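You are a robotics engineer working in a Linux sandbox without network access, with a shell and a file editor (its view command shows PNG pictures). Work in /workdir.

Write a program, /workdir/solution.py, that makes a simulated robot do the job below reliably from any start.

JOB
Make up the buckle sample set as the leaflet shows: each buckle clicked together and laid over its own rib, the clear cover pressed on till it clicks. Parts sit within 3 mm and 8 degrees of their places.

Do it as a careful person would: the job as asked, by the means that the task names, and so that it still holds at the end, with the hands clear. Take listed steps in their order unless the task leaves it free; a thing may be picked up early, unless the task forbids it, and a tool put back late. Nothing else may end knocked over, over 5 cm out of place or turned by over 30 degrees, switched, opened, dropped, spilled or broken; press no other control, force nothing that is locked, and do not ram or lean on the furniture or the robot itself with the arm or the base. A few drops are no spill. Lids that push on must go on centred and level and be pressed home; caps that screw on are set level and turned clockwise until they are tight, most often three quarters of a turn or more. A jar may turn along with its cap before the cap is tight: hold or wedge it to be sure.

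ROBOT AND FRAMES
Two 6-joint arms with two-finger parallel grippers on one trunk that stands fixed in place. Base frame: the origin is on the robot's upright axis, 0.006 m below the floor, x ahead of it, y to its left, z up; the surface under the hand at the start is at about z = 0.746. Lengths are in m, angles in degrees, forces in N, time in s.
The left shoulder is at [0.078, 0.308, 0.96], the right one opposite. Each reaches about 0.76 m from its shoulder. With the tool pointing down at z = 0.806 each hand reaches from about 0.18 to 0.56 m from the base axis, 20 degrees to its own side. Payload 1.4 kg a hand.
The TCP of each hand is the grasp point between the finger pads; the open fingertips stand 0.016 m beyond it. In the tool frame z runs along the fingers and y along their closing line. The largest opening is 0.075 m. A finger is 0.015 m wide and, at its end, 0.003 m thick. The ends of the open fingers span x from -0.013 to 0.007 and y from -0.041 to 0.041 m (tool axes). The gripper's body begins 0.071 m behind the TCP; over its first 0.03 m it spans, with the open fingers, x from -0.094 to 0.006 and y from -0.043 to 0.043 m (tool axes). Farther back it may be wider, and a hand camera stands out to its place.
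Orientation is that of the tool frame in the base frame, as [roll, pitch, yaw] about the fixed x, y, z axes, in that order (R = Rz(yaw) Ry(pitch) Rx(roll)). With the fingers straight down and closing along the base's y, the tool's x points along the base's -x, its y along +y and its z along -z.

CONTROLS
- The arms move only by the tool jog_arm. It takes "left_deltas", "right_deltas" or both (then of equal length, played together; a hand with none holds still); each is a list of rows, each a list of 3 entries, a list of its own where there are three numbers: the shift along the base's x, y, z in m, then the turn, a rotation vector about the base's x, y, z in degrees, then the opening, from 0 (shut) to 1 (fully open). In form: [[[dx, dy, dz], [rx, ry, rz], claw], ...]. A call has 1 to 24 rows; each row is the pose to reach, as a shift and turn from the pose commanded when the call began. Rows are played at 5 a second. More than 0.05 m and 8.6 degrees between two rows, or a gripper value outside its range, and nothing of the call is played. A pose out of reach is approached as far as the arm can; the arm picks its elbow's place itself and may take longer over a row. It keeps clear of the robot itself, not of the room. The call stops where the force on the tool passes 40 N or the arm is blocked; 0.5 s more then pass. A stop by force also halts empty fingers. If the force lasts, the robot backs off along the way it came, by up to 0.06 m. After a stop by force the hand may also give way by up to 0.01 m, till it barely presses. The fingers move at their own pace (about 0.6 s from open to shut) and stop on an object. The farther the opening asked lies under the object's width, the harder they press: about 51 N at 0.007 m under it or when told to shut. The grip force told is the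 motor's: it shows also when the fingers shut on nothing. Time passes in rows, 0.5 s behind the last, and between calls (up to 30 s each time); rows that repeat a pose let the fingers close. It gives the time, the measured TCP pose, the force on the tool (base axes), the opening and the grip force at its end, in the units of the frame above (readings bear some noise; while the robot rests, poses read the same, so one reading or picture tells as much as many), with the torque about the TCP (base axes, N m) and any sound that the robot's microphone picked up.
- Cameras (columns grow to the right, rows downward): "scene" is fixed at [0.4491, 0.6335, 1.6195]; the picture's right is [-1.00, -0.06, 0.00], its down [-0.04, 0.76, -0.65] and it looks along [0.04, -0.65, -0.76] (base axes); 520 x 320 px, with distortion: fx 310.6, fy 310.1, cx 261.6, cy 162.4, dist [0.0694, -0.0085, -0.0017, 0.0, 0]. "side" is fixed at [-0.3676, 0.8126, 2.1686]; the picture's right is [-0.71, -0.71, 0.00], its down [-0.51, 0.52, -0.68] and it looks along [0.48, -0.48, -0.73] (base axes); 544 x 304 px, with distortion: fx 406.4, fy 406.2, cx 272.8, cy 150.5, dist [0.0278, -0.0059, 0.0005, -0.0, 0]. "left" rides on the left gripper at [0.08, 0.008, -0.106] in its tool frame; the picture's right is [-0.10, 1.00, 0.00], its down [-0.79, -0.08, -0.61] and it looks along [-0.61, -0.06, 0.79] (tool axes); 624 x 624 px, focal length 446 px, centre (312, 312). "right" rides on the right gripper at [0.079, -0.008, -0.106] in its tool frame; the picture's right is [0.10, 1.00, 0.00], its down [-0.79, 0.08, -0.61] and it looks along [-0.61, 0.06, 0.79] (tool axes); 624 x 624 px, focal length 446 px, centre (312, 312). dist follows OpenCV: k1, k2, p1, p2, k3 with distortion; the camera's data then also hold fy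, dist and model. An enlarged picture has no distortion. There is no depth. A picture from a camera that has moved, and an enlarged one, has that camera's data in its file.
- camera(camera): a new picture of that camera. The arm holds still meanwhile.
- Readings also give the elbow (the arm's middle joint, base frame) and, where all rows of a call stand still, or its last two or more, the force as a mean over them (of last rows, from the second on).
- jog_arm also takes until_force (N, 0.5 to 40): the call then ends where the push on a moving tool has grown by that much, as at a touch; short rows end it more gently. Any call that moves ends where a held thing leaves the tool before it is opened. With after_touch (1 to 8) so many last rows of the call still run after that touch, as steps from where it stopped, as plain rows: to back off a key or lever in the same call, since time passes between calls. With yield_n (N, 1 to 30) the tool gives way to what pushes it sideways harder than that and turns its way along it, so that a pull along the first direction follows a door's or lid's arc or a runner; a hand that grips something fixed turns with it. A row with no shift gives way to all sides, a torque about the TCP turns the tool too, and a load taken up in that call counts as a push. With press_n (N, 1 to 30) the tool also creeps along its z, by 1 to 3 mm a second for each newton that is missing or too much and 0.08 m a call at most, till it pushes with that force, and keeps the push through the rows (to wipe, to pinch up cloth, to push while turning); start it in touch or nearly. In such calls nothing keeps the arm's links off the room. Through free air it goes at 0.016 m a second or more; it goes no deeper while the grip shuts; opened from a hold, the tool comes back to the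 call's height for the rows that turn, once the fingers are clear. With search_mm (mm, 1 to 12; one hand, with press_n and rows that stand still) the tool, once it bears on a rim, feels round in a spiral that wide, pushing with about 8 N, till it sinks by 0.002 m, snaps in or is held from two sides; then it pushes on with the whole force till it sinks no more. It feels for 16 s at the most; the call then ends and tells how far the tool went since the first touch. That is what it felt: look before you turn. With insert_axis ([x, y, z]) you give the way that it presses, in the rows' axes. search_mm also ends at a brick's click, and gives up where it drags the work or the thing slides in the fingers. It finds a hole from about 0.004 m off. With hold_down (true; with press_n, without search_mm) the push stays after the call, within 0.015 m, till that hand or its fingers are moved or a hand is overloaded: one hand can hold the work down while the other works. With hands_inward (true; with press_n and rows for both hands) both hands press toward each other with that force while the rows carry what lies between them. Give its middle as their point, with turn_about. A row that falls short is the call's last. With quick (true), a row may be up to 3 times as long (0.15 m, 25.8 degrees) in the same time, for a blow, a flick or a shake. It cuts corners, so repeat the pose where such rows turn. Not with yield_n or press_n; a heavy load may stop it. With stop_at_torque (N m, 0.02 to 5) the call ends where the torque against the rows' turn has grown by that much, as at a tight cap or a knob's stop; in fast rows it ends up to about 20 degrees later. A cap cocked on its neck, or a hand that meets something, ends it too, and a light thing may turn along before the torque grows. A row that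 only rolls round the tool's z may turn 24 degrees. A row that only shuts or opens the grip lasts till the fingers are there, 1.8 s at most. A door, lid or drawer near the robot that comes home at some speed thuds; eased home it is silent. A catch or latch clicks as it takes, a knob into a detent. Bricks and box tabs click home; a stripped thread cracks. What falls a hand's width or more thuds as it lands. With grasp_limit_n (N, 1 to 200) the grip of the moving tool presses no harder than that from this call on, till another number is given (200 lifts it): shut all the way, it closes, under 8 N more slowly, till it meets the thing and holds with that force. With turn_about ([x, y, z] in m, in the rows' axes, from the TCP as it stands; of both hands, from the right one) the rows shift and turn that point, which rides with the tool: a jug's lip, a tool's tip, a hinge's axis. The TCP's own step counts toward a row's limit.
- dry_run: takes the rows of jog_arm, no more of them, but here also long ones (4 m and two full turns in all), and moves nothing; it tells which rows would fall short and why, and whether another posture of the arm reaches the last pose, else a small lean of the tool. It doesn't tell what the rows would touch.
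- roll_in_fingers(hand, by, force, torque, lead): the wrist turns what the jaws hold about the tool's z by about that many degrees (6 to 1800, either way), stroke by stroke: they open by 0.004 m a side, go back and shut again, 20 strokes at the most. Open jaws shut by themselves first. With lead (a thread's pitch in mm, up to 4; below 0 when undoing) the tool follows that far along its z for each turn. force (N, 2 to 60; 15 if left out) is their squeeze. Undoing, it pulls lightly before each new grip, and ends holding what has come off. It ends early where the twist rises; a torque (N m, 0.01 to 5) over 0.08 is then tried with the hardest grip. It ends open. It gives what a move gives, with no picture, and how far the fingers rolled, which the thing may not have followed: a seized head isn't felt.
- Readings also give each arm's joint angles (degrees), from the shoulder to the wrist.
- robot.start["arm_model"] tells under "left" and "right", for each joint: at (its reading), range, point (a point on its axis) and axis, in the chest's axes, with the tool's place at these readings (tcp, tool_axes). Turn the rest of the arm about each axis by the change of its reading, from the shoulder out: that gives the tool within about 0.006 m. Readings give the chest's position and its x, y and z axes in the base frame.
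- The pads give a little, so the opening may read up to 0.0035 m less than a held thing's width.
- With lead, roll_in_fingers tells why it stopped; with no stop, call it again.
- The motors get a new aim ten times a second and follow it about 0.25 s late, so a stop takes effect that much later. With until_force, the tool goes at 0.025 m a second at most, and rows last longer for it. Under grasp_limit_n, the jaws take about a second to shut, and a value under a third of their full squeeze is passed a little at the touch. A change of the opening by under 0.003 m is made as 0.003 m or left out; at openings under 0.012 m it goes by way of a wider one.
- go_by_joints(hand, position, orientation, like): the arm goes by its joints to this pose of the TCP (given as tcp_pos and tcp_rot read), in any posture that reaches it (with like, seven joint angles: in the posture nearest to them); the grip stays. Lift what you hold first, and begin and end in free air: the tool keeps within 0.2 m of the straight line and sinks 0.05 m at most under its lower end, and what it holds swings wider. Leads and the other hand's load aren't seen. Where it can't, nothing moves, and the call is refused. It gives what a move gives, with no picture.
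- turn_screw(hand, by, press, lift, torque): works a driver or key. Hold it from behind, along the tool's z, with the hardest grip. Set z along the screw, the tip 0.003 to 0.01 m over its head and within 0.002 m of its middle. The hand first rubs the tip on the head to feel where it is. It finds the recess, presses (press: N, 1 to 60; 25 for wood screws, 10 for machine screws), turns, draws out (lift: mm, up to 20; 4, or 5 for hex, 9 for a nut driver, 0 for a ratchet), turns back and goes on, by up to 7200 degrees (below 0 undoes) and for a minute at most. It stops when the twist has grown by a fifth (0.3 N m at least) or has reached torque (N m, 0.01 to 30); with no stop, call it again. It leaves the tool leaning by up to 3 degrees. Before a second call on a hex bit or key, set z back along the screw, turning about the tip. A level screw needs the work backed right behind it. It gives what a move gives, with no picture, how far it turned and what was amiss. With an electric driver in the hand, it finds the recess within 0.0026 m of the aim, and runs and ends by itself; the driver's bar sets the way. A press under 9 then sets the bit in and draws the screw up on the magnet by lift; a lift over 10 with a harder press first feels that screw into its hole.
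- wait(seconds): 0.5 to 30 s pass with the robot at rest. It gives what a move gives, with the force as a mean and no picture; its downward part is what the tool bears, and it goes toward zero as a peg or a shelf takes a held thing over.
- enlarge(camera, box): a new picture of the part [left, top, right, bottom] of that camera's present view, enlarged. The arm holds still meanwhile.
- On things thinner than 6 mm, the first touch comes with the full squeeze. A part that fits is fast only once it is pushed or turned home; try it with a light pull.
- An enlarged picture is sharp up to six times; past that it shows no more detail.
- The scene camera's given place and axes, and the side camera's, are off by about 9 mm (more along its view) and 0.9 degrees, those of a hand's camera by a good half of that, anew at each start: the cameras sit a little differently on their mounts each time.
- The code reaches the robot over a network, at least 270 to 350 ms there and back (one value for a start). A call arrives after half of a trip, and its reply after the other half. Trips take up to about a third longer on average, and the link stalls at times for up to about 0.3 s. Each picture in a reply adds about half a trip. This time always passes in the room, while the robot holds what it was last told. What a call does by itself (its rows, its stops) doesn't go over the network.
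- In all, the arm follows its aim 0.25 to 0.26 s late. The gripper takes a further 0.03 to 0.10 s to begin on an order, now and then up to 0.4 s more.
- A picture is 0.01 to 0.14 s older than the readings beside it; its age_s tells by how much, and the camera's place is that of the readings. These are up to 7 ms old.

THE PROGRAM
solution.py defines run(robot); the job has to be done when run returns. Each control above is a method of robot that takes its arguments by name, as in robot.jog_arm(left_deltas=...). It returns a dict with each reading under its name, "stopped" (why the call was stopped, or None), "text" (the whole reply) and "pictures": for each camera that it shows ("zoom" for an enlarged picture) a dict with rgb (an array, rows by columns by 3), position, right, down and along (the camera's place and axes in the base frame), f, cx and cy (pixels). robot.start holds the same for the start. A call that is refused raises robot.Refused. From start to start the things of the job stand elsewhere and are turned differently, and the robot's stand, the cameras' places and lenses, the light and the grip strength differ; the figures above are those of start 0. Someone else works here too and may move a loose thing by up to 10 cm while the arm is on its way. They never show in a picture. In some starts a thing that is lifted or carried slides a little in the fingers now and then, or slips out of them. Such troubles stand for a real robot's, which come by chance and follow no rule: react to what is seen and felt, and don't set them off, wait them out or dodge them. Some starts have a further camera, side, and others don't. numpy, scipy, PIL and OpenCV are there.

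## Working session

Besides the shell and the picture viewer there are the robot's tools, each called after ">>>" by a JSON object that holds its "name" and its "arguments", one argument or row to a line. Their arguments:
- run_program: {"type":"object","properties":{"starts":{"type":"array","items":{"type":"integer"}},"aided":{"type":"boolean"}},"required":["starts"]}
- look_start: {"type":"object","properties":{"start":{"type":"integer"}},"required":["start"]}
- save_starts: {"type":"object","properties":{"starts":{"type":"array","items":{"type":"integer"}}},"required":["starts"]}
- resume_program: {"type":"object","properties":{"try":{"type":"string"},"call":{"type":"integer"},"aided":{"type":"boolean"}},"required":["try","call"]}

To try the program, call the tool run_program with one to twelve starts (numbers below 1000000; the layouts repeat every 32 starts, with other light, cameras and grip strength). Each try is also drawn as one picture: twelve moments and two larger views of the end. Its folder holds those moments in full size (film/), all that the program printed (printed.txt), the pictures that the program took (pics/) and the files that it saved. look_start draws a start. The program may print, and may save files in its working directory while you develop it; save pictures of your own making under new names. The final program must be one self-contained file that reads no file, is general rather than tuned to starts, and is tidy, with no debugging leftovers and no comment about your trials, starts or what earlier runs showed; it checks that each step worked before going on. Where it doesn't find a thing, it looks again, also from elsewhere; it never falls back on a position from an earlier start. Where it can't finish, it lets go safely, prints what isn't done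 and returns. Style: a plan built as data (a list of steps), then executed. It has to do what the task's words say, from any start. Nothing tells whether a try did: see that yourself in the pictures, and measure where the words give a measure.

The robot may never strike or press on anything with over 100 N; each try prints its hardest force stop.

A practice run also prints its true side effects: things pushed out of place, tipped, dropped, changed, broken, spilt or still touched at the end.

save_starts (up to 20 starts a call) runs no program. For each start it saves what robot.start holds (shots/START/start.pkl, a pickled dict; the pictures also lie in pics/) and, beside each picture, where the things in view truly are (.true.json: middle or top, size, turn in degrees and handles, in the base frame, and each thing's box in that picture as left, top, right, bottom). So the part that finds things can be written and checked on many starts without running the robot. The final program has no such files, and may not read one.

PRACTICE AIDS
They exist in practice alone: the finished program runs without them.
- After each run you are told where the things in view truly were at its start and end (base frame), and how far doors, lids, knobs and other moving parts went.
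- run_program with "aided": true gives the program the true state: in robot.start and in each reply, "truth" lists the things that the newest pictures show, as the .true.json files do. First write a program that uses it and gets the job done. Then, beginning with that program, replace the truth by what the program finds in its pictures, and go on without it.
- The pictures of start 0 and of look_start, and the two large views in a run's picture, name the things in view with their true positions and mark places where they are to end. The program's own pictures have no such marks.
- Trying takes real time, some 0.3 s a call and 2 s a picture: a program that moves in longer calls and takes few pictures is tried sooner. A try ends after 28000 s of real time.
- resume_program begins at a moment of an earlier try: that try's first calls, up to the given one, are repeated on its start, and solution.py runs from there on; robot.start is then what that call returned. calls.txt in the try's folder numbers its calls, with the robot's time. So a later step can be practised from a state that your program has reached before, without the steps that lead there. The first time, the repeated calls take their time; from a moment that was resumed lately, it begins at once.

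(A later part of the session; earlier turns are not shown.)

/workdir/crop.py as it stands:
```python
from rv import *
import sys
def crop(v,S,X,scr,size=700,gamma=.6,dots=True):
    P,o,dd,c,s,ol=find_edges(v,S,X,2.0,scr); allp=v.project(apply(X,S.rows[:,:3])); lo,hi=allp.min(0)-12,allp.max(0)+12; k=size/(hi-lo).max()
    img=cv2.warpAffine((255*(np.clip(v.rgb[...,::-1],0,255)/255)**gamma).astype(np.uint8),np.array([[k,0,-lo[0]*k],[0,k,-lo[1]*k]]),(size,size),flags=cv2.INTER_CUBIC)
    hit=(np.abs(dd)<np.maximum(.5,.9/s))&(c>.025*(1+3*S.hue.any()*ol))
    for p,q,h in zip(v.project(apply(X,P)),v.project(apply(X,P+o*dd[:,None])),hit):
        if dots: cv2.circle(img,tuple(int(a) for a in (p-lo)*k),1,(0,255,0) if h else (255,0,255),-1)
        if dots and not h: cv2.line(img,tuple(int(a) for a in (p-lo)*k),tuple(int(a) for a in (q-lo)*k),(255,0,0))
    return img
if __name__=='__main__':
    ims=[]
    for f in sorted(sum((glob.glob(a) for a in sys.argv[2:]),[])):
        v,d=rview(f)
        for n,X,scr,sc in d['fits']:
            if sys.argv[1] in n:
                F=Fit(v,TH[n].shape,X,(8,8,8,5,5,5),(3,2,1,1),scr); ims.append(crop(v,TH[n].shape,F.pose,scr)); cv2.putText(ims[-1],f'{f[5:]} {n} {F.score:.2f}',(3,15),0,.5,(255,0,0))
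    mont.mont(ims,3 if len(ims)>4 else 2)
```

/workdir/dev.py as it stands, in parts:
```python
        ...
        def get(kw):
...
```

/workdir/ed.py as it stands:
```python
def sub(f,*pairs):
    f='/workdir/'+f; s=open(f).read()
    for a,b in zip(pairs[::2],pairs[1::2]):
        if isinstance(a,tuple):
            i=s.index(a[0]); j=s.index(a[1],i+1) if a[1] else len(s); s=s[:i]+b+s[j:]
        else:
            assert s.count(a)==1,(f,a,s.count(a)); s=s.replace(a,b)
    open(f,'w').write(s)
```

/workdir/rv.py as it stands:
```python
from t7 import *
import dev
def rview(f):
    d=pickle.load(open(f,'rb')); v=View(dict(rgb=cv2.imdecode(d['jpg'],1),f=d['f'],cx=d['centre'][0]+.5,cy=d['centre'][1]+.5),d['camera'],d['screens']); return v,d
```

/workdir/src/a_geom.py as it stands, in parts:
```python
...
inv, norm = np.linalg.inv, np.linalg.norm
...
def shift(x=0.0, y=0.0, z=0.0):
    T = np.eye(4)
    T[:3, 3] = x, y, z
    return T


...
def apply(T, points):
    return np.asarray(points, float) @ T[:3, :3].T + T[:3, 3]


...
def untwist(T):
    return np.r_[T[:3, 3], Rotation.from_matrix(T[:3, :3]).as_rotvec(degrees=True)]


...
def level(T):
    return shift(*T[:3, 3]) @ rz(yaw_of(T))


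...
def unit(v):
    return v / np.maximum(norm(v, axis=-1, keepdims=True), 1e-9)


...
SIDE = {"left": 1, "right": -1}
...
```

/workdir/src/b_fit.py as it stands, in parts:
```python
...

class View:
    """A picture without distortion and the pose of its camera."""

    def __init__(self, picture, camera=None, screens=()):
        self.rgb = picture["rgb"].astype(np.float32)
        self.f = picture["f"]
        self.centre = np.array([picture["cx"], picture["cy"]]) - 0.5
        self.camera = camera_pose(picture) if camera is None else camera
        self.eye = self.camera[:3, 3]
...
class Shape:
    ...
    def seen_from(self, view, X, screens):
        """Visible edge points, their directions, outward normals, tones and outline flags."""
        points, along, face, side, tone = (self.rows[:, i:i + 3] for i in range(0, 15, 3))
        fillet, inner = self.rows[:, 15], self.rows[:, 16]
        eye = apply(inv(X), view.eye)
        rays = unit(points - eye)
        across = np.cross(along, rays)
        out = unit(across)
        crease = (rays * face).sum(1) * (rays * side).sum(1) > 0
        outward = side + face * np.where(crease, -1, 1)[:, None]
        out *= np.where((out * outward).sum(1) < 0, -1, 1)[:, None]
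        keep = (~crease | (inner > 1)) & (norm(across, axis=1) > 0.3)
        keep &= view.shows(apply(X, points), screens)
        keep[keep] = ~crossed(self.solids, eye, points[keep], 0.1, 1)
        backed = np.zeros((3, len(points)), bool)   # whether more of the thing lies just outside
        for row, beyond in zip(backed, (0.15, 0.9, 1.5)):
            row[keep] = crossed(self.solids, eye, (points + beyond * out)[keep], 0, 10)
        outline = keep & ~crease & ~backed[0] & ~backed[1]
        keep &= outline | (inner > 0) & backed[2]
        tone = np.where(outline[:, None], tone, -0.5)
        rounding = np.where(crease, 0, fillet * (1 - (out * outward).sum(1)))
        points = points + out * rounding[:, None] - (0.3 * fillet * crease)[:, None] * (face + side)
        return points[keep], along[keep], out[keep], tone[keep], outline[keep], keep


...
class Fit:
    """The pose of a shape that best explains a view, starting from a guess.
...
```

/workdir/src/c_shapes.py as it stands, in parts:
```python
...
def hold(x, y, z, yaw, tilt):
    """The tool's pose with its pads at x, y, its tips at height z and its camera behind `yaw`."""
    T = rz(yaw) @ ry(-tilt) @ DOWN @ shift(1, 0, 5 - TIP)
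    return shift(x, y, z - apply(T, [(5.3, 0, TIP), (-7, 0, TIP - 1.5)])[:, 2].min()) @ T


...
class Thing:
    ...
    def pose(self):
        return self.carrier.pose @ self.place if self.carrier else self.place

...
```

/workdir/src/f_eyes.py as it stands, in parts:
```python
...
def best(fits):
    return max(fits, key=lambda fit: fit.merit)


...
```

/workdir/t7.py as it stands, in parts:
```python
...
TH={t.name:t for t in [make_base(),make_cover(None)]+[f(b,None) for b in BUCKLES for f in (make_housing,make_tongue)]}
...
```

View /workdir/pics/m.png

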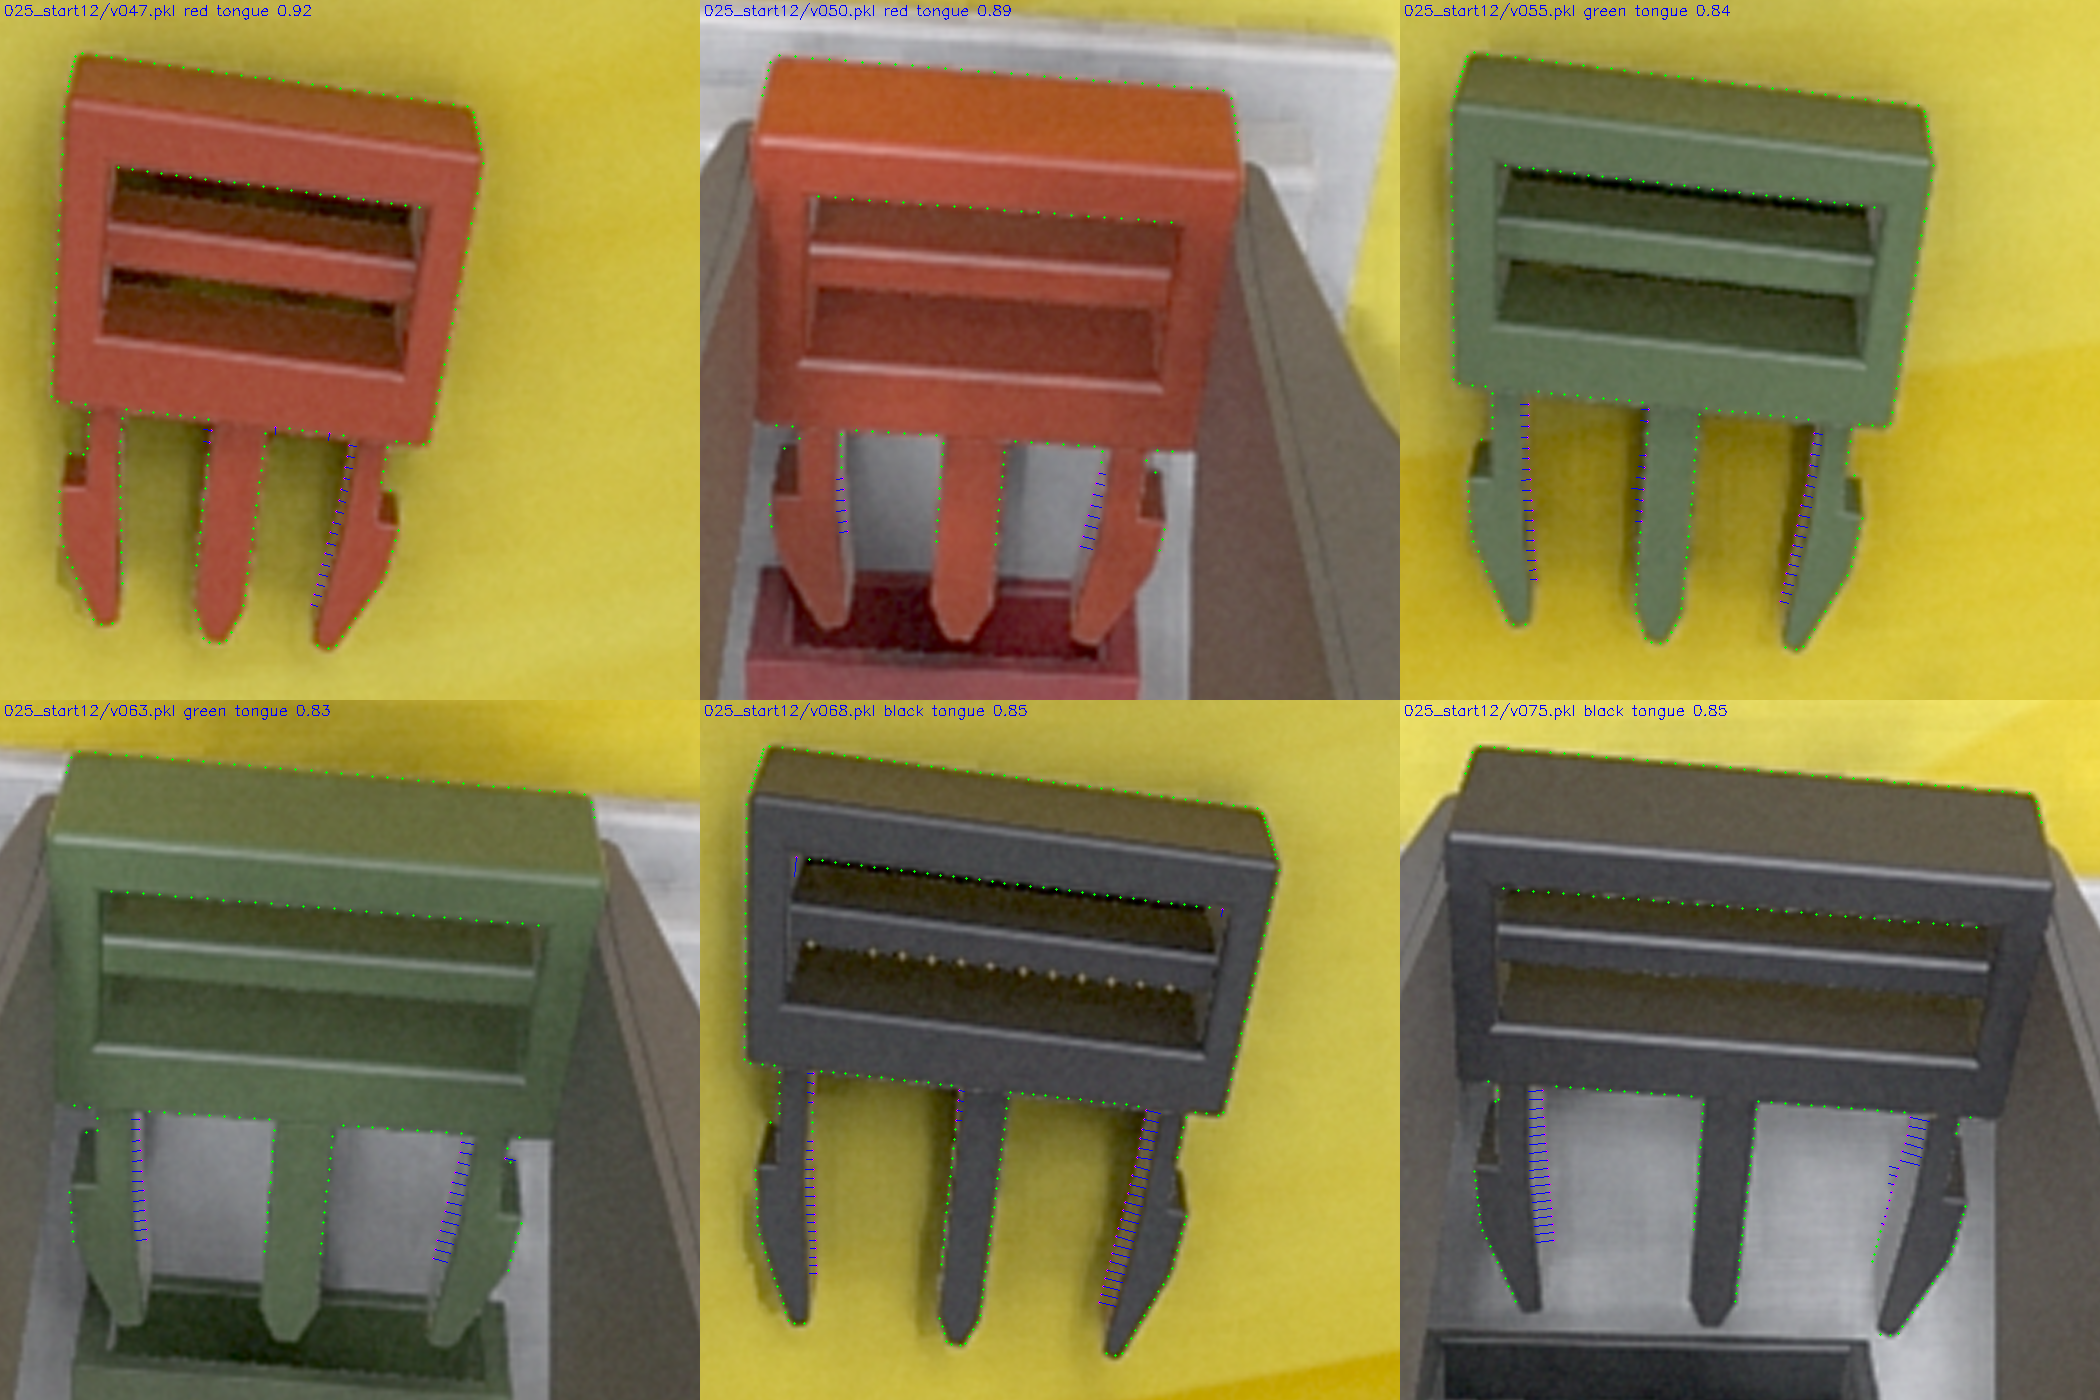

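```bash
cd /workdir && python3 - <<'E'
from ed import sub
sub('src/b_fit.py',
"""        crease = (rays * face).sum(1) * (rays * side).sum(1) > 0
""","""        facing = -np.array([(rays * face).sum(1), (rays * side).sum(1)])
        crease = facing[0] * facing[1] > 0
        mirrors = (facing.max(0) > 0.025) & (facing.max(0) < GRAZING)
""",
"""        keep = (~crease | (inner > 1)) & (norm(across, axis=1) > 0.3)
""","""        keep = (~crease | (inner > 1)) & (norm(across, axis=1) > 0.3) & ~mirrors
""",
"""class View:""","""GRAZING = 0.22                                      # a face seen flatter than this mirrors the room


class View:""")
E
cat > t18.py <<'E'
from rv import *
import sys
for f in sorted(sum((glob.glob(a) for a in sys.argv[2:]),[])):
    v,d=rview(f); st=d['state']
    if v.eye[2]>1200 or 'base' not in st['things']: continue
    for n,X,scr,sc in d['fits']:
        if sys.argv[1] not in n or sc<.7: continue
        car=st['things'].get(n,(0,None))[1]; ref=st['arms'][car][0]@inv(hold(0,0,0,90,0)) if car in SIDE else shift(z=st['z'])
        fits=[Fit(v,TH[n].shape,shift(*unit(X[:3,3]-v.eye)*k)@X,(8,8,8,10,5,5),(3,2,1,1),scr) for k in (-3,0,3,6)]
        b=best(fits); u=inv(ref)@b.pose
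        if car in SIDE: print(f[5:],n,'HELD',apply(u,(0,TH[n].grips[0].y,0)).round(1),untwist(u)[3:].round(1),f's{b.score:.2f}/{b.count}')
        elif car is None: print(f[5:],n,'z',round(apply(u,TH[n].middle)[2],1),(np.degrees(u[2,:2])).round(1),f's{b.score:.2f}/{b.count}')
E
python3 t18.py ' ' 'runs/025_start12/v0[3-7]*.pkl'; python3 t18.py ' ' 'runs/025_start7/v0[3-9]*.pkl'
```

```text
025_start12/v031.pkl red housing z -3.2 [-0.4 -0.3] s0.99/146
025_start12/v032.pkl red housing HELD [-0.   2.6 -5.6] [-0.1  0.6  0.2] s1.00/132
025_start12/v033.pkl red housing HELD [ 0.   2.6 -5.7] [-0.1  0.5  0.2] s1.00/132
025_start12/v034.pkl red housing HELD [ 0.   2.6 -5.7] [-0.1  0.5  0.2] s1.00/132
025_start12/v035.pkl red housing HELD [ 0.1  2.5 -5.5] [-0.   0.3  0.1] s0.83/131
025_start12/v037.pkl green housing z -3.2 [-0.1 -1.4] s0.96/180
025_start12/v038.pkl green housing HELD [ 0.1  2.5 -5.6] [-0.7 -0.2  0.3] s1.00/154
025_start12/v039.pkl green housing HELD [ 0.1  2.5 -5.4] [-0.3  0.   0.3] s0.82/154
025_start12/v041.pkl black housing z -3.7 [-0.7 -0.7] s1.00/201
025_start12/v042.pkl black housing z -0.6 [ 0.  -0.5] s1.00/144
025_start12/v043.pkl black housing HELD [-0.   0.6 -0.8] [-0.7  0.1 -0.1] s1.00/179
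025_start12/v044.pkl black housing HELD [-0.   0.6 -0.8] [-0.7  0.1 -0.1] s1.00/179
025_start12/v045.pkl black housing HELD [-0.   0.6 -0.8] [-0.6  0.1 -0.1] s0.81/179
025_start12/v047.pkl red tongue z -1.9 [ 0.3 -0.4] s0.98/207
025_start12/v048.pkl red tongue HELD [ 0.1  1.4 -3.8] [ 0.5 -0.6  0.2] s0.99/101
025_start12/v049.pkl red tongue HELD [ 0.1  1.5 -3.9] [ 0.4 -0.6  0.1] s1.00/97
025_start12/v050.pkl red tongue HELD [ 0.1  1.5 -3.9] [ 1.2 -0.6  0.2] s1.00/106
025_start12/v055.pkl green tongue z -1.4 [ 0.3 -0.1] s0.96/238
025_start12/v056.pkl green tongue HELD [ 0.   1.8 -1.2] [ 1.1 -0.4 -0.2] s1.00/122
025_start12/v057.pkl green tongue HELD [-0.   1.8 -1.3] [ 1.1 -0.4 -0.2] s1.00/118
025_start12/v058.pkl green tongue HELD [0.1 1.3 0.9] [16.9 -0.2  0. ] s0.83/87
025_start12/v059.pkl green tongue HELD [0.1 1.5 0.6] [17.1 -0.3  0. ] s0.83/86
025_start12/v060.pkl green tongue HELD [-0.   2.  -1.6] [ 1.1 -0.3 -0.1] s0.97/150
025_start12/v061.pkl green tongue HELD [ 0.   1.7 -1. ] [ 1.4 -0.5 -0.2] s1.00/123
025_start12/v062.pkl green tongue HELD [ 0.   1.9 -1.2] [ 1.5 -0.6 -0.3] s1.00/121
025_start12/v063.pkl green tongue HELD [-0.   1.9 -1.2] [ 1.7 -0.5 -0.2] s0.99/132
025_start12/v068.pkl black tongue z -1.0 [ 0.9 -1. ] s0.99/275
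025_start12/v069.pkl black tongue HELD [ 0.   0.3 -0.8] [-0.1 -0.3 -0.2] s0.98/144
025_start12/v070.pkl black tongue HELD [0.2 1.3 0.3] [17.1  0.1  0.1] s0.80/118
025_start12/v071.pkl black tongue HELD [0.2 1.4 0.2] [17.2  0.1  0.1] s0.81/116
025_start12/v072.pkl black tongue HELD [ 0.2  3.1 -1.3] [19.4  0.1  0.1] s0.77/122
025_start12/v073.pkl black tongue HELD [0.2 1.5 0.1] [17.4  0.4  0.2] s0.79/120
025_start12/v074.pkl black tongue HELD [ 0.2  1.7 -0. ] [17.7  0.4  0.2] s0.81/121
025_start12/v075.pkl black tongue HELD [-0.   0.8 -1.3] [ 0.1 -0.1 -0.1] s1.00/188
025_start12/v076.pkl black tongue HELD [0.2 1.6 0.1] [17.5  0.5  0.3] s0.80/113
025_start12/v077.pkl black tongue HELD [ 0.2  4.1 -2.1] [20.9  0.3  0.1] s0.76/117
025_start12/v078.pkl black tongue HELD [ 0.2  2.1 -0.3] [18.2  0.2  0.2] s0.78/116
025_start12/v079.pkl black tongue HELD [ 0.2  3.  -1.1] [19.4  0.1  0.1] s0.77/115
025_start7/v032.pkl red housing z -5.7 [-0.8 -1. ] s0.89/142
025_start7/v033.pkl red housing HELD [-0.2 -0.6 -5.1] [-0.1  1.2  0. ] s1.00/130
025_start7/v034.pkl red housing HELD [-0.2 -0.6 -5.2] [-0.1  1.2  0.1] s1.00/130
025_start7/v035.pkl red housing HELD [-0.2 -0.6 -5.1] [-0.2  1.3  0.1] s1.00/130
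025_start7/v036.pkl red housing HELD [-0.2 -0.7 -5. ] [-0.2  1.1  0. ] s1.00/130
025_start7/v037.pkl red housing HELD [-0.2 -0.7 -5.1] [-0.2  1.1  0. ] s1.00/130
025_start7/v038.pkl red housing HELD [-0.2 -0.7 -5.1] [-0.2  1.1  0. ] s1.00/130
025_start7/v039.pkl red housing HELD [-0.2 -0.7 -5.1] [-0.2  1.1  0.1] s1.00/130
025_start7/v040.pkl red housing HELD [-0.1 -0.7 -5.1] [-0.3  0.8 -0. ] s0.84/130
025_start7/v042.pkl green housing z -5.9 [-0.5 -0.4] s0.99/145
025_start7/v043.pkl green housing z 2.1 [-0.2 -0.6] s0.96/185
025_start7/v044.pkl green housing z -5.1 [ 0.2 -0.4] s0.94/180
025_start7/v045.pkl green housing HELD [-0.2  2.1 -4.2] [-16.4   0.8  -0.7] s1.00/134
025_start7/v046.pkl green housing HELD [-0.2  2.1 -4.2] [-16.4   0.9  -0.6] s1.00/134
025_start7/v047.pkl green housing HELD [-0.2  2.1 -4.2] [-16.2   0.8  -0.7] s0.80/135
025_start7/v049.pkl black housing z -4.9 [-0.8 -0.9] s0.99/139
025_start7/v050.pkl black housing HELD [-0.  -1.7 -4.8] [-1.5  0.2  1.1] s0.99/183
025_start7/v051.pkl black housing HELD [-0.  -1.7 -4.8] [-1.5  0.1  1. ] s0.99/183
025_start7/v052.pkl black housing HELD [ 0.  -1.6 -4.8] [-1.5  0.   0.9] s0.99/183
025_start7/v053.pkl black housing z 0.5 [ 0.  -0.2] s1.00/208
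025_start7/v054.pkl black housing HELD [ 0.  -0.4 -2.4] [-2.  -0.2  0.5] s1.00/181
025_start7/v055.pkl black housing HELD [ 0.  -0.4 -2.4] [-2.1 -0.1  0.5] s0.99/181
025_start7/v056.pkl black housing HELD [ 0.  -0.4 -2.4] [-2.  -0.2  0.4] s0.81/181
025_start7/v058.pkl red tongue z -0.9 [0.1 0.1] s0.99/204
025_start7/v059.pkl red tongue HELD [ 0.   1.  -4.2] [ 0.9 -0.6 -0.3] s1.00/98
025_start7/v060.pkl red tongue HELD [ 0.   0.8 -3.9] [ 0.5 -0.8 -0.4] s1.00/93
025_start7/v061.pkl red tongue HELD [-0.   1.1 -4.3] [ 1.3 -0.6 -0.2] s1.00/102
025_start7/v062.pkl red tongue HELD [-0.   1.  -4.2] [ 1.  -0.6 -0.3] s1.00/103
025_start7/v063.pkl red tongue HELD [-0.   1.  -4.2] [ 1.  -0.6 -0.3] s1.00/103
025_start7/v064.pkl red tongue HELD [-0.   1.  -4.2] [ 1.1 -0.6 -0.3] s1.00/103
025_start7/v065.pkl red tongue HELD [-0.   1.  -4.2] [ 1.1 -0.6 -0.3] s1.00/103
025_start7/v066.pkl red tongue HELD [-0.   1.  -4.2] [ 1.  -0.5 -0.3] s1.00/104
025_start7/v067.pkl red tongue HELD [-0.   1.  -4.3] [ 1.1 -0.5 -0.3] s1.00/106
025_start7/v070.pkl red tongue HELD [-0.   1.8 -4.7] [ 0.3 -0.4 -0.5] s1.00/89
025_start7/v071.pkl red tongue HELD [-0.1  1.7 -4.6] [-0.4 -0.2 -0.4] s1.00/90
025_start7/v072.pkl red tongue HELD [-0.   1.8 -4.7] [ 0.2 -0.3 -0.5] s1.00/90
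025_start7/v073.pkl red tongue HELD [-0.1  1.6 -4.4] [-0.4 -0.2 -0.4] s1.00/90
025_start7/v074.pkl red tongue HELD [-0.   1.7 -4.5] [ 0.4 -0.3 -0.5] s1.00/100
025_start7/v079.pkl green tongue z 0.2 [-0.1  0.3] s0.99/207
025_start7/v080.pkl green tongue z 0.6 [-0.   0.4] s1.00/221
025_start7/v081.pkl green tongue z -1.0 [0. 0.] s1.00/238
025_start7/v082.pkl green tongue HELD [-0.  -0.4 -4.1] [ 0.6 -0.3 -0.4] s0.98/124
025_start7/v083.pkl green tongue HELD [-0.1 -0.2 -4.2] [ 0.9 -0.1 -0.2] s0.97/137
025_start7/v088.pkl black tongue z 0.1 [-0.  -0.6] s0.97/264
025_start7/v089.pkl black tongue HELD [ 0.   1.  -2.4] [-3.4 -0.6 -0.5] s0.89/133
025_start7/v090.pkl black tongue HELD [ 0.   1.3 -2.9] [-3.6 -0.1 -0.2] s1.00/106
025_start7/v091.pkl black tongue HELD [ 1.5 -3.4  2.4] [-5.8  0.7  1.1] s0.84/135
025_start7/v092.pkl black tongue HELD [0.5 8.3 0.9] [-15.6   0.6   0.7] s0.96/93
025_start7/v093.pkl black tongue HELD [2.9 1.4 8.7] [-15.7   0.6   0.6] s0.90/91
025_start7/v094.pkl black tongue HELD [ 1.  21.6 -7.9] [0.1 1.2 1. ] s0.83/102
025_start7/v095.pkl black tongue HELD [2.  1.9 7.7] [-17.1   0.9   0.9] s0.94/88
025_start7/v096.pkl black tongue HELD [1.5 2.4 6.8] [-17.8   0.9   0.9] s0.90/89
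025_start7/v097.pkl black tongue HELD [1.3 2.4 6.8] [-18.1   0.7   0.7] s0.98/81
025_start7/v098.pkl black tongue HELD [1.6 2.3 7. ] [-17.6   1.    0.9] s0.90/89
025_start7/v099.pkl black tongue HELD [1.3 2.3 7. ] [-17.8   0.5   0.4] s0.98/83
```

```bash
cd /workdir && cat > t19.py <<'E'
from rv import *
import sys,time
for f in sorted(sum((glob.glob(a) for a in sys.argv[1:]),[])):
    v,d=rview(f); st=d['state']
    if v.eye[2]>1200 or 'base' not in st['things']: continue
    for n,X,scr,sc in d['fits']:
        if n!='base' or sc<.7: continue
        S=TH[n].shape; X0=st['things'][n][0]; sp=(8,8,3,.7,.7,4); t=time.time()
        a=best(Fit(v,S,X0@shift(*s),sp,(5,3,2,1,1),scr,X0) for s in itertools.product((0,-6,6),repeat=2))
        sight=unit(apply(a.pose,S.seen_from(v,a.pose,scr)[0].mean(0))-v.eye)
        fits=[Fit(v,S,shift(*sight*k)@a.pose,sp,(2,1.5,1,1),scr,X0) for k in (-6,-3,0,3,6)]
        print(f[5:],f'{a.pose[2,3]-st["z"]:.1f} s{a.score:.2f} m{a.merit:.2f} |',' | '.join(f'{b.pose[2,3]-st["z"]:.1f} s{b.score:.2f} m{b.merit:.2f}' for b in fits),round(time.time()-t,2))
E
python3 t19.py 'runs/025_start7/v0[3-7]*.pkl'; python3 crop.py base runs/025_start7/v033.pkl runs/025_start7/v063.pkl
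```

```text
025_start7/v033.pkl 0.6 s0.92 m0.47 | 0.6 s0.92 m0.47 | 0.6 s0.92 m0.47 | 0.6 s0.92 m0.47 | 0.6 s0.92 m0.47 | 0.6 s0.92 m0.47 0.34
025_start7/v034.pkl 0.2 s0.92 m0.48 | 0.2 s0.92 m0.48 | 0.2 s0.92 m0.48 | 0.2 s0.92 m0.48 | 0.2 s0.92 m0.48 | 0.2 s0.92 m0.48 0.34
025_start7/v035.pkl -0.3 s0.93 m0.47 | -0.3 s0.93 m0.47 | -0.3 s0.93 m0.47 | -0.3 s0.93 m0.47 | -0.3 s0.93 m0.47 | -0.3 s0.93 m0.47 0.31
025_start7/v036.pkl -4.0 s1.00 m0.48 | -0.3 s0.64 m0.32 | -4.0 s1.00 m0.48 | -4.0 s1.00 m0.48 | -4.0 s1.00 m0.48 | -1.0 s0.46 m0.24 0.32
025_start7/v037.pkl -3.0 s1.00 m0.49 | -3.0 s1.00 m0.49 | -3.0 s1.00 m0.49 | -3.0 s1.00 m0.49 | -3.0 s1.00 m0.49 | -3.0 s1.00 m0.49 0.32
025_start7/v038.pkl -3.1 s0.99 m0.50 | -3.1 s0.99 m0.50 | -3.1 s0.99 m0.50 | -3.1 s0.99 m0.50 | -3.1 s0.99 m0.50 | -3.1 s0.99 m0.50 0.31
025_start7/v039.pkl -3.1 s0.99 m0.49 | -3.1 s0.99 m0.49 | -3.1 s0.99 m0.49 | -3.1 s0.99 m0.49 | -3.1 s0.99 m0.49 | -3.1 s0.99 m0.49 0.32
025_start7/v040.pkl -3.6 s0.99 m0.48 | -3.6 s0.70 m0.33 | -3.6 s0.99 m0.48 | -3.6 s0.99 m0.48 | -3.6 s0.99 m0.48 | -3.6 s0.99 m0.48 0.32
025_start7/v041.pkl -3.5 s0.99 m0.52 | -3.5 s0.99 m0.52 | -3.5 s0.99 m0.52 | -3.5 s0.99 m0.52 | -3.5 s0.99 m0.52 | -3.5 s0.99 m0.52 0.33
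025_start7/v045.pkl -2.5 s0.99 m0.47 | -2.5 s0.99 m0.47 | -2.5 s0.99 m0.47 | -2.5 s0.99 m0.47 | -2.5 s0.99 m0.47 | -2.5 s0.99 m0.47 0.34
025_start7/v046.pkl -1.9 s1.00 m0.47 | -1.9 s1.00 m0.47 | -1.9 s1.00 m0.47 | -1.9 s1.00 m0.47 | -1.9 s1.00 m0.47 | -1.9 s1.00 m0.47 0.34
025_start7/v047.pkl -2.3 s0.78 m0.37 | -2.3 s0.78 m0.37 | -2.3 s0.77 m0.37 | -2.3 s0.78 m0.37 | -2.3 s0.78 m0.37 | -2.3 s0.78 m0.37 0.37
025_start7/v048.pkl -1.7 s0.99 m0.48 | -1.7 s0.99 m0.48 | -1.7 s0.99 m0.48 | -1.7 s0.99 m0.48 | -1.7 s0.99 m0.48 | -1.7 s0.99 m0.48 0.35
025_start7/v050.pkl -1.8 s0.99 m0.40 | -1.8 s0.99 m0.40 | -1.8 s0.99 m0.40 | -1.8 s0.99 m0.40 | -1.8 s0.99 m0.40 | -1.8 s0.99 m0.40 0.4
025_start7/v051.pkl -1.6 s0.98 m0.45 | -1.6 s0.98 m0.45 | -1.6 s0.98 m0.45 | -1.6 s0.98 m0.45 | -1.6 s0.98 m0.45 | -1.6 s0.98 m0.45 0.42
025_start7/v052.pkl -1.6 s0.99 m0.39 | -1.6 s0.99 m0.39 | -1.6 s0.99 m0.39 | -1.6 s0.99 m0.39 | -1.6 s0.99 m0.39 | -1.6 s0.99 m0.39 0.38
025_start7/v054.pkl -1.6 s1.00 m0.38 | -1.6 s1.00 m0.38 | -1.6 s1.00 m0.38 | -1.6 s1.00 m0.38 | -1.6 s1.00 m0.38 | -1.6 s1.00 m0.38 0.38
025_start7/v055.pkl -1.6 s0.99 m0.38 | -1.6 s0.99 m0.38 | -1.6 s0.99 m0.38 | -1.6 s0.99 m0.38 | -1.6 s0.99 m0.38 | -1.6 s0.99 m0.38 0.37
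025_start7/v056.pkl -2.2 s0.99 m0.36 | -2.2 s0.99 m0.36 | -2.2 s0.99 m0.36 | -2.2 s0.99 m0.36 | -2.2 s0.99 m0.36 | -2.2 s0.99 m0.36 0.37
025_start7/v057.pkl -2.1 s1.00 m0.45 | -2.1 s1.00 m0.45 | -2.1 s1.00 m0.45 | -2.1 s1.00 m0.45 | -2.1 s1.00 m0.45 | -2.1 s1.00 m0.45 0.37
025_start7/v059.pkl -1.9 s0.90 m0.39 | -1.9 s0.90 m0.39 | -1.9 s0.90 m0.39 | -1.9 s0.90 m0.39 | -1.9 s0.90 m0.39 | -1.9 s0.90 m0.39 0.45
025_start7/v060.pkl -1.8 s0.92 m0.41 | -1.8 s0.92 m0.41 | -1.8 s0.92 m0.41 | -1.8 s0.92 m0.41 | -1.8 s0.92 m0.41 | -1.8 s0.92 m0.41 0.46
025_start7/v061.pkl -1.7 s0.89 m0.38 | -1.7 s0.89 m0.38 | -1.7 s0.89 m0.38 | -1.7 s0.89 m0.38 | -1.7 s0.89 m0.38 | -1.7 s0.89 m0.38 0.47
025_start7/v062.pkl -1.6 s0.90 m0.38 | -1.6 s0.90 m0.38 | -1.6 s0.90 m0.38 | -1.6 s0.90 m0.38 | -1.6 s0.90 m0.38 | -1.6 s0.90 m0.38 0.5
025_start7/v063.pkl -1.6 s0.91 m0.39 | -1.6 s0.91 m0.39 | -1.6 s0.91 m0.39 | -1.6 s0.91 m0.39 | -1.6 s0.91 m0.39 | -1.6 s0.91 m0.39 0.49
025_start7/v064.pkl -1.6 s0.92 m0.38 | -1.6 s0.92 m0.38 | -1.6 s0.92 m0.38 | -1.6 s0.92 m0.38 | -1.6 s0.92 m0.38 | -1.6 s0.92 m0.38 0.5
025_start7/v065.pkl -1.5 s0.91 m0.39 | -1.5 s0.91 m0.39 | -1.5 s0.91 m0.39 | -1.5 s0.91 m0.39 | -1.5 s0.91 m0.39 | -1.5 s0.91 m0.39 0.49
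025_start7/v066.pkl -1.4 s0.91 m0.39 | -1.3 s0.91 m0.39 | -1.4 s0.91 m0.39 | -1.4 s0.91 m0.39 | -1.3 s0.91 m0.39 | -1.4 s0.91 m0.39 0.48
025_start7/v067.pkl -1.2 s0.92 m0.39 | 1.2 s0.95 m0.41 | 1.3 s0.95 m0.42 | -1.2 s0.92 m0.39 | -1.2 s0.92 m0.39 | -1.2 s0.92 m0.39 0.49
025_start7/v068.pkl 1.9 s1.00 m0.53 | 1.9 s1.00 m0.53 | 1.9 s1.00 m0.53 | 1.9 s1.00 m0.53 | 1.9 s1.00 m0.53 | 1.9 s1.00 m0.53 0.51
025_start7/v069.pkl 2.1 s1.00 m0.53 | 2.1 s1.00 m0.53 | 2.1 s1.00 m0.53 | 2.1 s1.00 m0.53 | 2.1 s1.00 m0.53 | 2.1 s1.00 m0.53 0.48
025_start7/v070.pkl 2.1 s1.00 m0.46 | 2.1 s1.00 m0.46 | 2.1 s1.00 m0.46 | 2.1 s1.00 m0.46 | 2.1 s1.00 m0.46 | 2.1 s1.00 m0.46 0.48
025_start7/v071.pkl 2.4 s1.00 m0.47 | 2.4 s1.00 m0.47 | 2.4 s1.00 m0.47 | 2.4 s1.00 m0.47 | 2.4 s1.00 m0.47 | 2.4 s1.00 m0.47 0.49
025_start7/v072.pkl 2.3 s1.00 m0.46 | 2.3 s1.00 m0.46 | 2.3 s1.00 m0.46 | 2.3 s1.00 m0.46 | 2.3 s1.00 m0.46 | 2.3 s1.00 m0.46 0.5
025_start7/v073.pkl 2.5 s1.00 m0.47 | 2.5 s1.00 m0.47 | 2.5 s1.00 m0.47 | 2.5 s1.00 m0.47 | 2.5 s1.00 m0.47 | 2.5 s1.00 m0.47 0.49
025_start7/v074.pkl 2.3 s1.00 m0.44 | 2.3 s1.00 m0.44 | 2.3 s1.00 m0.44 | 2.3 s1.00 m0.44 | 2.3 s1.00 m0.44 | 2.3 s1.00 m0.44 0.46
025_start7/v075.pkl 2.1 s1.00 m0.54 | 2.1 s1.00 m0.54 | 2.1 s1.00 m0.54 | 2.1 s1.00 m0.54 | 2.1 s1.00 m0.54 | 2.1 s1.00 m0.54 0.49
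025_start7/v076.pkl 1.9 s0.99 m0.49 | 1.9 s0.99 m0.49 | 1.9 s0.99 m0.49 | 1.9 s0.99 m0.49 | 1.9 s0.99 m0.49 | 1.9 s0.99 m0.49 0.46
025_start7/v077.pkl 1.9 s0.99 m0.53 | 1.9 s0.99 m0.53 | 1.9 s0.99 m0.53 | 1.9 s0.99 m0.53 | 1.9 s0.99 m0.53 | 1.9 s0.99 m0.53 0.48
025_start7/v078.pkl 1.4 s0.99 m0.53 | 1.4 s0.99 m0.53 | 1.4 s0.99 m0.53 | 1.4 s0.99 m0.53 | 1.4 s0.99 m0.53 | 1.4 s0.99 m0.53 0.48
```

View /workdir/pics/m.png

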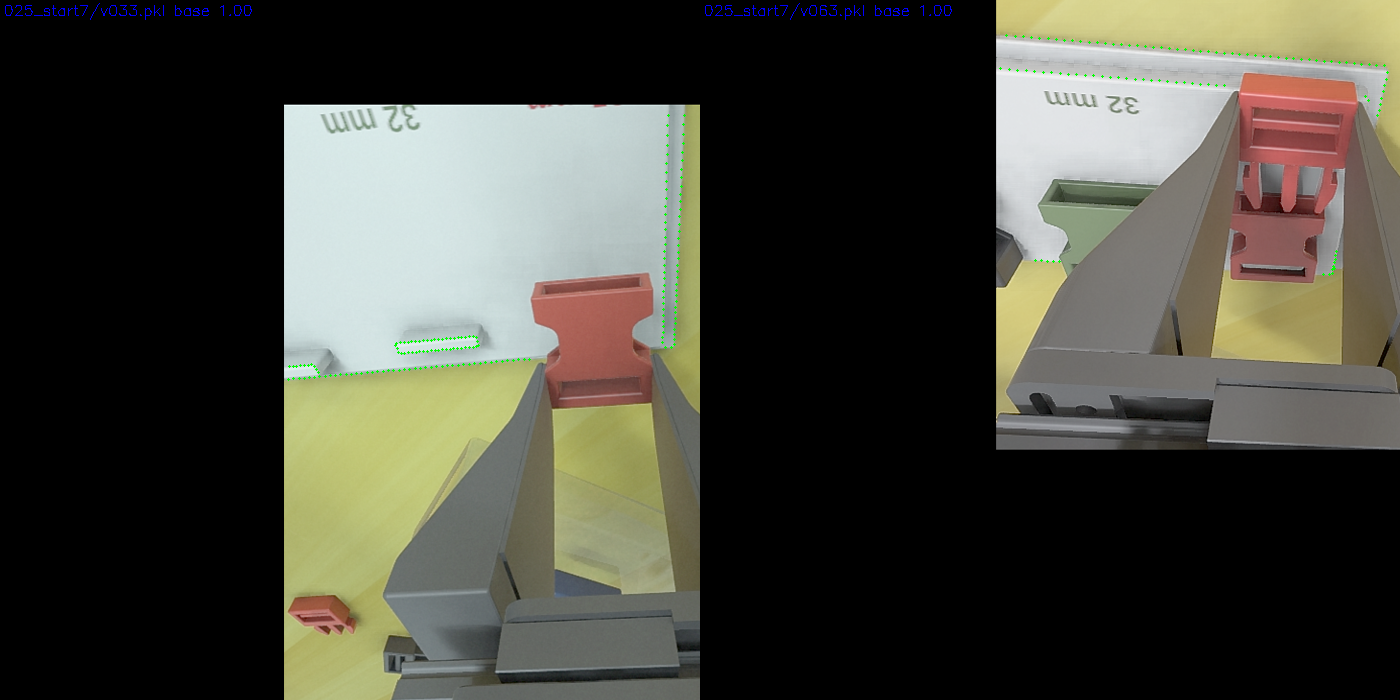

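```bash
cd /workdir && cat > t19.py <<'E'
from rv import *
import sys,time
for f in sorted(sum((glob.glob(a) for a in sys.argv[1:]),[])):
    v,d=rview(f); st=d['state']
    if v.eye[2]>1200 or 'base' not in st['things']: continue
    for n,X,scr,sc in d['fits']:
        if n!='base' or sc<.7: continue
        S=TH[n].shape; X0=st['things'][n][0]; out=[]
        for sp in ((8,8,3,.7,.7,4),(15,15,15,.7,.7,4),(15,15,15,1.5,1.5,4),(15,15,15,5,5,4)):
            P=level(X0); a=best(Fit(v,S,X0@shift(*s),sp,(5,3,2,1,1),scr,P) for s in itertools.product((0,-6,6),repeat=2))
            sight=unit(apply(a.pose,S.seen_from(v,a.pose,scr)[0].mean(0))-v.eye)
            b=best([a]+[Fit(v,S,shift(*sight*k)@a.pose,sp,(2,1.5,1,1),scr,P) for k in (-4,4)])
            tcp=min((T for T,w in st['arms'].values()),key=lambda T:T[2,3]); loc=apply(inv(b.pose),apply(tcp,(0,0,16)))
            out.append(f'{loc[0]:5.1f} {loc[1]:5.1f} {loc[2]:5.1f} t{np.degrees(b.pose[2,0]):4.1f} {np.degrees(b.pose[2,1]):4.1f} s{b.score:.2f}{"*" if b.merit>1.01*a.merit else " "}')
        print(f[9:-4],' | '.join(out))
E
python3 t19.py 'runs/025_start7/v0[3-7]*.pkl'
```

```text
start7/v033 -70.0  36.6  41.9 t-0.0 -0.2 s0.83  | -69.2  33.6  46.5 t-0.1 -0.2 s1.00  | -69.3  33.5  46.3 t-0.2 -0.5 s1.00  | -69.3  33.5  46.3 t-0.3 -0.5 s1.00 
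start7/v034 -69.5  33.1  43.1 t-0.1 -0.2 s0.92  | -68.9  30.8  46.7 t-0.2 -0.2 s1.00  | -69.0  30.7  46.6 t-0.3 -0.4 s0.99  | -69.0  30.6  46.5 t-0.3 -0.5 s0.99 
start7/v035 -69.2  32.5  38.2 t-0.0 -0.2 s0.89  | -68.7  30.3  41.4 t-0.1 -0.3 s1.00  | -68.8  30.1  41.4 t-0.2 -0.5 s1.00  | -68.8  30.0  41.3 t-0.2 -0.6 s1.00 
start7/v036 -68.3  24.1  27.0 t-0.1 -0.5 s0.99  | -68.2  24.1  27.2 t-0.1 -0.4 s0.99  | -68.3  24.1  27.0 t-0.2 -0.7 s1.00  | -68.3  24.0  26.9 t-0.2 -0.9 s1.00 
start7/v037 -68.4  27.2  34.2 t 0.0 -0.4 s1.00  | -68.4  27.2  34.1 t 0.0 -0.4 s1.00  | -68.5  27.1  33.9 t 0.0 -0.8 s1.00  | -68.5  27.1  33.9 t 0.0 -0.9 s1.00 
start7/v038 -69.0  28.9  33.7 t 0.0 -0.4 s1.00  | -69.0  28.9  33.8 t 0.0 -0.3 s1.00  | -69.0  28.9  33.6 t 0.0 -0.6 s0.99  | -69.0  28.8  33.6 t 0.0 -0.8 s0.99 
start7/v039 -68.8  29.2  32.0 t-0.0 -0.4 s1.00  | -68.8  29.2  32.0 t-0.0 -0.3 s1.00  | -68.9  29.2  31.9 t-0.1 -0.7 s1.00  | -68.9  29.2  31.8 t-0.0 -0.8 s0.99 
start7/v040 -69.2  26.9  19.5 t-0.1 -0.4 s0.99  | -69.2  26.9  19.6 t-0.1 -0.3 s0.99  | -69.2  26.9  19.4 t-0.1 -0.6 s0.99  | -69.2  27.0  19.3 t-0.1 -0.8 s0.99 
start7/v041 -69.7  36.9  41.2 t-0.0 -0.0 s1.00  | -69.6  36.7  41.6 t-0.0 -0.0 s1.00  | -69.7  36.5  41.5 t-0.1 -0.2 s1.00  | -69.8  36.3  41.4 t-0.2 -0.6 s0.99 
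start7/v045 -10.7  30.8  39.2 t 0.0 -0.1 s1.00  | -10.7  30.7  39.2 t-0.0 -0.1 s1.00  | -10.7  30.5  39.2 t-0.0 -0.4 s1.00  | -10.8  30.3  39.2 t-0.0 -0.7 s1.00 
start7/v046  -7.6  33.4  39.6 t-0.0 -0.1 s1.00  |  -7.6  33.4  39.6 t-0.0 -0.1 s1.00  |  -7.6  33.2  39.6 t-0.0 -0.3 s1.00  |  -7.4  33.0  39.6 t 0.1 -0.6 s1.00 
start7/v047  -8.4  26.5  15.4 t-0.1 -0.1 s0.96  |  -8.4  26.5  15.4 t-0.1 -0.1 s0.94  |  -8.5  26.4  15.3 t-0.2 -0.2 s0.77  |  -7.8  27.4  14.5 t-0.3 -0.5 s0.96*
start7/v048  -8.1  37.3  39.2 t-0.0 -0.1 s1.00  |  -8.0  37.3  39.2 t-0.0 -0.1 s1.00  |  -8.1  37.1  39.3 t-0.0 -0.4 s1.00  |  -8.0  36.9  39.3 t-0.0 -0.7 s1.00 
start7/v050  59.8  41.7  43.4 t-0.2 -0.1 s0.99  |  59.8  41.6  43.7 t-0.2 -0.1 s0.99  |  59.6  41.4  43.9 t-0.3 -0.1 s0.99  |  59.5  41.4  44.0 t-0.4 -0.2 s0.99 
start7/v051  60.7  38.7  38.5 t-0.1 -0.0 s0.98  |  61.0  39.1  37.8 t-0.1 -0.0 s0.98  |  60.8  39.1  37.9 t-0.2 -0.1 s0.98  |  60.8  39.0  38.0 t-0.2 -0.2 s0.98 
start7/v052  60.0  40.9  37.3 t-0.1 -0.0 s0.99  |  60.0  40.9  37.3 t-0.1 -0.0 s0.99  |  60.0  40.8  37.4 t-0.1 -0.1 s0.99  |  60.0  40.7  37.4 t-0.1 -0.3 s0.99 
start7/v054  57.3  36.7  36.3 t-0.0 -0.0 s1.00  |  57.3  36.8  36.2 t-0.0 -0.0 s1.00  |  57.2  36.7  36.2 t-0.1 -0.1 s1.00  |  57.3  36.6  36.2 t 0.0 -0.2 s1.00 
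start7/v055  61.4  39.1  35.6 t-0.0 -0.0 s0.99  |  61.4  39.0  35.7 t-0.0 -0.0 s0.99  |  61.3  39.0  35.7 t-0.1 -0.1 s0.99  |  61.3  38.9  35.8 t-0.1 -0.2 s0.99 
start7/v056  60.2  34.9  16.3 t-0.0 -0.0 s0.99  |  59.4  33.2  18.6 t 0.0 -0.0 s0.94  |  59.4  33.2  18.6 t 0.0 -0.0 s0.94  |  59.6  33.2  18.4 t 0.2 -0.1 s0.94 
start7/v057  60.9  42.9  39.3 t-0.2 -0.1 s1.00  |  61.1  43.3  38.6 t-0.2 -0.1 s1.00  |  61.0  43.2  38.7 t-0.3 -0.2 s1.00  |  61.0  43.1  38.8 t-0.3 -0.3 s1.00 
start7/v059 -72.6 -46.8  27.2 t-0.1  0.3 s0.99  | -72.8 -46.3  26.1 t-0.1  0.0 s1.00  | -72.9 -46.3  26.1 t-0.2  0.0 s1.00  | -72.9 -46.3  26.0 t-0.3  0.0 s1.00 
start7/v060 -76.1 -44.4  26.4 t-0.0  0.3 s0.99  | -76.3 -43.9  25.3 t-0.1  0.0 s0.99  | -76.4 -43.9  25.4 t-0.1  0.1 s0.99  | -76.4 -43.9  25.4 t-0.1  0.1 s0.99 
start7/v061 -72.3 -44.6  17.2 t-0.0  0.3 s0.99  | -72.6 -44.1  16.3 t-0.0  0.0 s0.99  | -72.6 -44.1  16.3 t-0.0  0.0 s0.99  | -72.5 -44.2  16.4 t-0.1  0.1 s0.99 
start7/v062 -72.5 -44.8  18.0 t-0.1  0.3 s1.00  | -72.8 -44.3  16.9 t-0.2  0.0 s1.00  | -72.8 -44.2  16.8 t-0.3  0.0 s1.00  | -72.8 -44.2  16.8 t-0.3  0.0 s1.00 
start7/v063 -72.5 -44.7  17.8 t-0.1  0.3 s1.00  | -72.8 -44.2  16.8 t-0.1  0.0 s0.99  | -72.8 -44.2  16.8 t-0.2  0.0 s0.99  | -72.8 -44.2  16.9 t-0.2  0.1 s0.99 
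start7/v064 -72.4 -44.9  18.0 t-0.0  0.3 s1.00  | -72.6 -44.4  17.0 t-0.1  0.0 s0.99  | -72.6 -44.4  17.0 t-0.1  0.0 s0.99  | -72.7 -44.4  16.9 t-0.1  0.0 s0.99 
start7/v065 -72.2 -45.0  18.0 t-0.0  0.3 s0.99  | -72.4 -44.5  17.0 t-0.1  0.0 s0.99  | -72.5 -44.4  16.9 t-0.2 -0.0 s0.99  | -72.6 -44.3  16.7 t-0.2 -0.1 s0.99 
start7/v066 -71.2 -47.4  18.1 t-0.1  0.3 s0.99  | -71.4 -46.9  17.1 t-0.1  0.0 s0.99  | -71.5 -46.8  17.1 t-0.1  0.0 s0.99  | -71.5 -46.8  17.0 t-0.2  0.0 s0.99 
start7/v067 -70.9 -46.3  17.2 t-0.0  0.2 s1.00  | -71.1 -45.9  16.4 t-0.0 -0.0 s0.99  | -71.2 -45.9  16.3 t-0.1 -0.1 s0.99  | -71.3 -45.7  16.0 t-0.1 -0.2 s0.99 
start7/v068 -80.6 -46.7  41.4 t-0.2  0.2 s1.00  | -80.7 -46.4  40.7 t-0.1  0.0 s1.00  | -80.8 -46.4  40.5 t-0.2 -0.0 s1.00  | -81.0 -46.3  40.0 t-0.4 -0.2 s1.00 
start7/v069 -84.2 -46.1  65.0 t-0.1  0.0 s0.99  | -84.2 -46.1  65.0 t-0.1  0.0 s0.99  | -84.4 -46.1  65.0 t-0.3  0.0 s0.99  | -84.5 -46.1  64.8 t-0.3  0.0 s1.00 
start7/v070 -73.1 -48.2  30.8 t-0.1 -0.0 s1.00  | -73.1 -48.2  30.9 t-0.1  0.0 s1.00  | -73.2 -48.1  30.7 t-0.2 -0.0 s1.00  | -73.3 -48.0  30.4 t-0.3 -0.1 s1.00 
start7/v071 -75.9 -46.8  30.3 t-0.1 -0.0 s1.00  | -75.8 -46.8  30.3 t-0.1  0.0 s1.00  | -75.9 -46.8  30.1 t-0.2 -0.1 s1.00  | -76.0 -46.6  29.8 t-0.2 -0.2 s1.00 
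start7/v072 -73.9 -47.1  30.1 t-0.2 -0.0 s1.00  | -73.9 -47.2  30.3 t-0.2  0.0 s1.00  | -74.0 -47.1  30.0 t-0.3 -0.1 s1.00  | -74.1 -46.9  29.6 t-0.3 -0.2 s1.00 
start7/v073 -75.3 -47.1  30.3 t-0.1 -0.0 s1.00  | -75.3 -47.2  30.3 t-0.1  0.0 s1.00  | -75.4 -47.1  30.1 t-0.2 -0.1 s1.00  | -75.5 -47.0  29.8 t-0.2 -0.2 s1.00 
start7/v074 -71.0 -47.2  19.5 t-0.1 -0.1 s1.00  | -71.0 -47.3  19.7 t-0.1 -0.0 s1.00  | -71.1 -47.1  19.4 t-0.1 -0.1 s1.00  | -71.2 -46.9  19.0 t-0.2 -0.2 s1.00 
start7/v075 -80.7 -47.0  44.3 t-0.1 -0.0 s1.00  | -80.7 -47.0  44.4 t-0.1 -0.0 s1.00  | -80.8 -47.0  44.2 t-0.1 -0.1 s1.00  | -81.0 -46.9  43.8 t-0.2 -0.2 s1.00 
start7/v076 -80.2 -20.7  50.7 t-0.1 -0.1 s0.99  | -80.2 -20.7  50.7 t-0.1 -0.1 s0.99  | -80.6 -20.8  50.4 t-0.3 -0.3 s0.99  | -81.2 -21.0  50.0 t-0.6 -0.5 s1.00 
start7/v077 -74.2  -3.2  45.4 t-0.3 -0.2 s0.99  | -74.2  -3.2  45.4 t-0.3 -0.2 s0.99  | -74.4  -3.4  45.3 t-0.5 -0.4 s0.99  | -74.5  -3.4  45.3 t-0.6 -0.5 s0.99 
start7/v078 -80.0   2.4  48.1 t-0.3 -0.2 s1.00  | -80.0   2.4  48.1 t-0.3 -0.2 s1.00  | -80.2   2.2  48.0 t-0.4 -0.4 s0.99  | -80.2   2.1  48.0 t-0.5 -0.5 s0.99 
```

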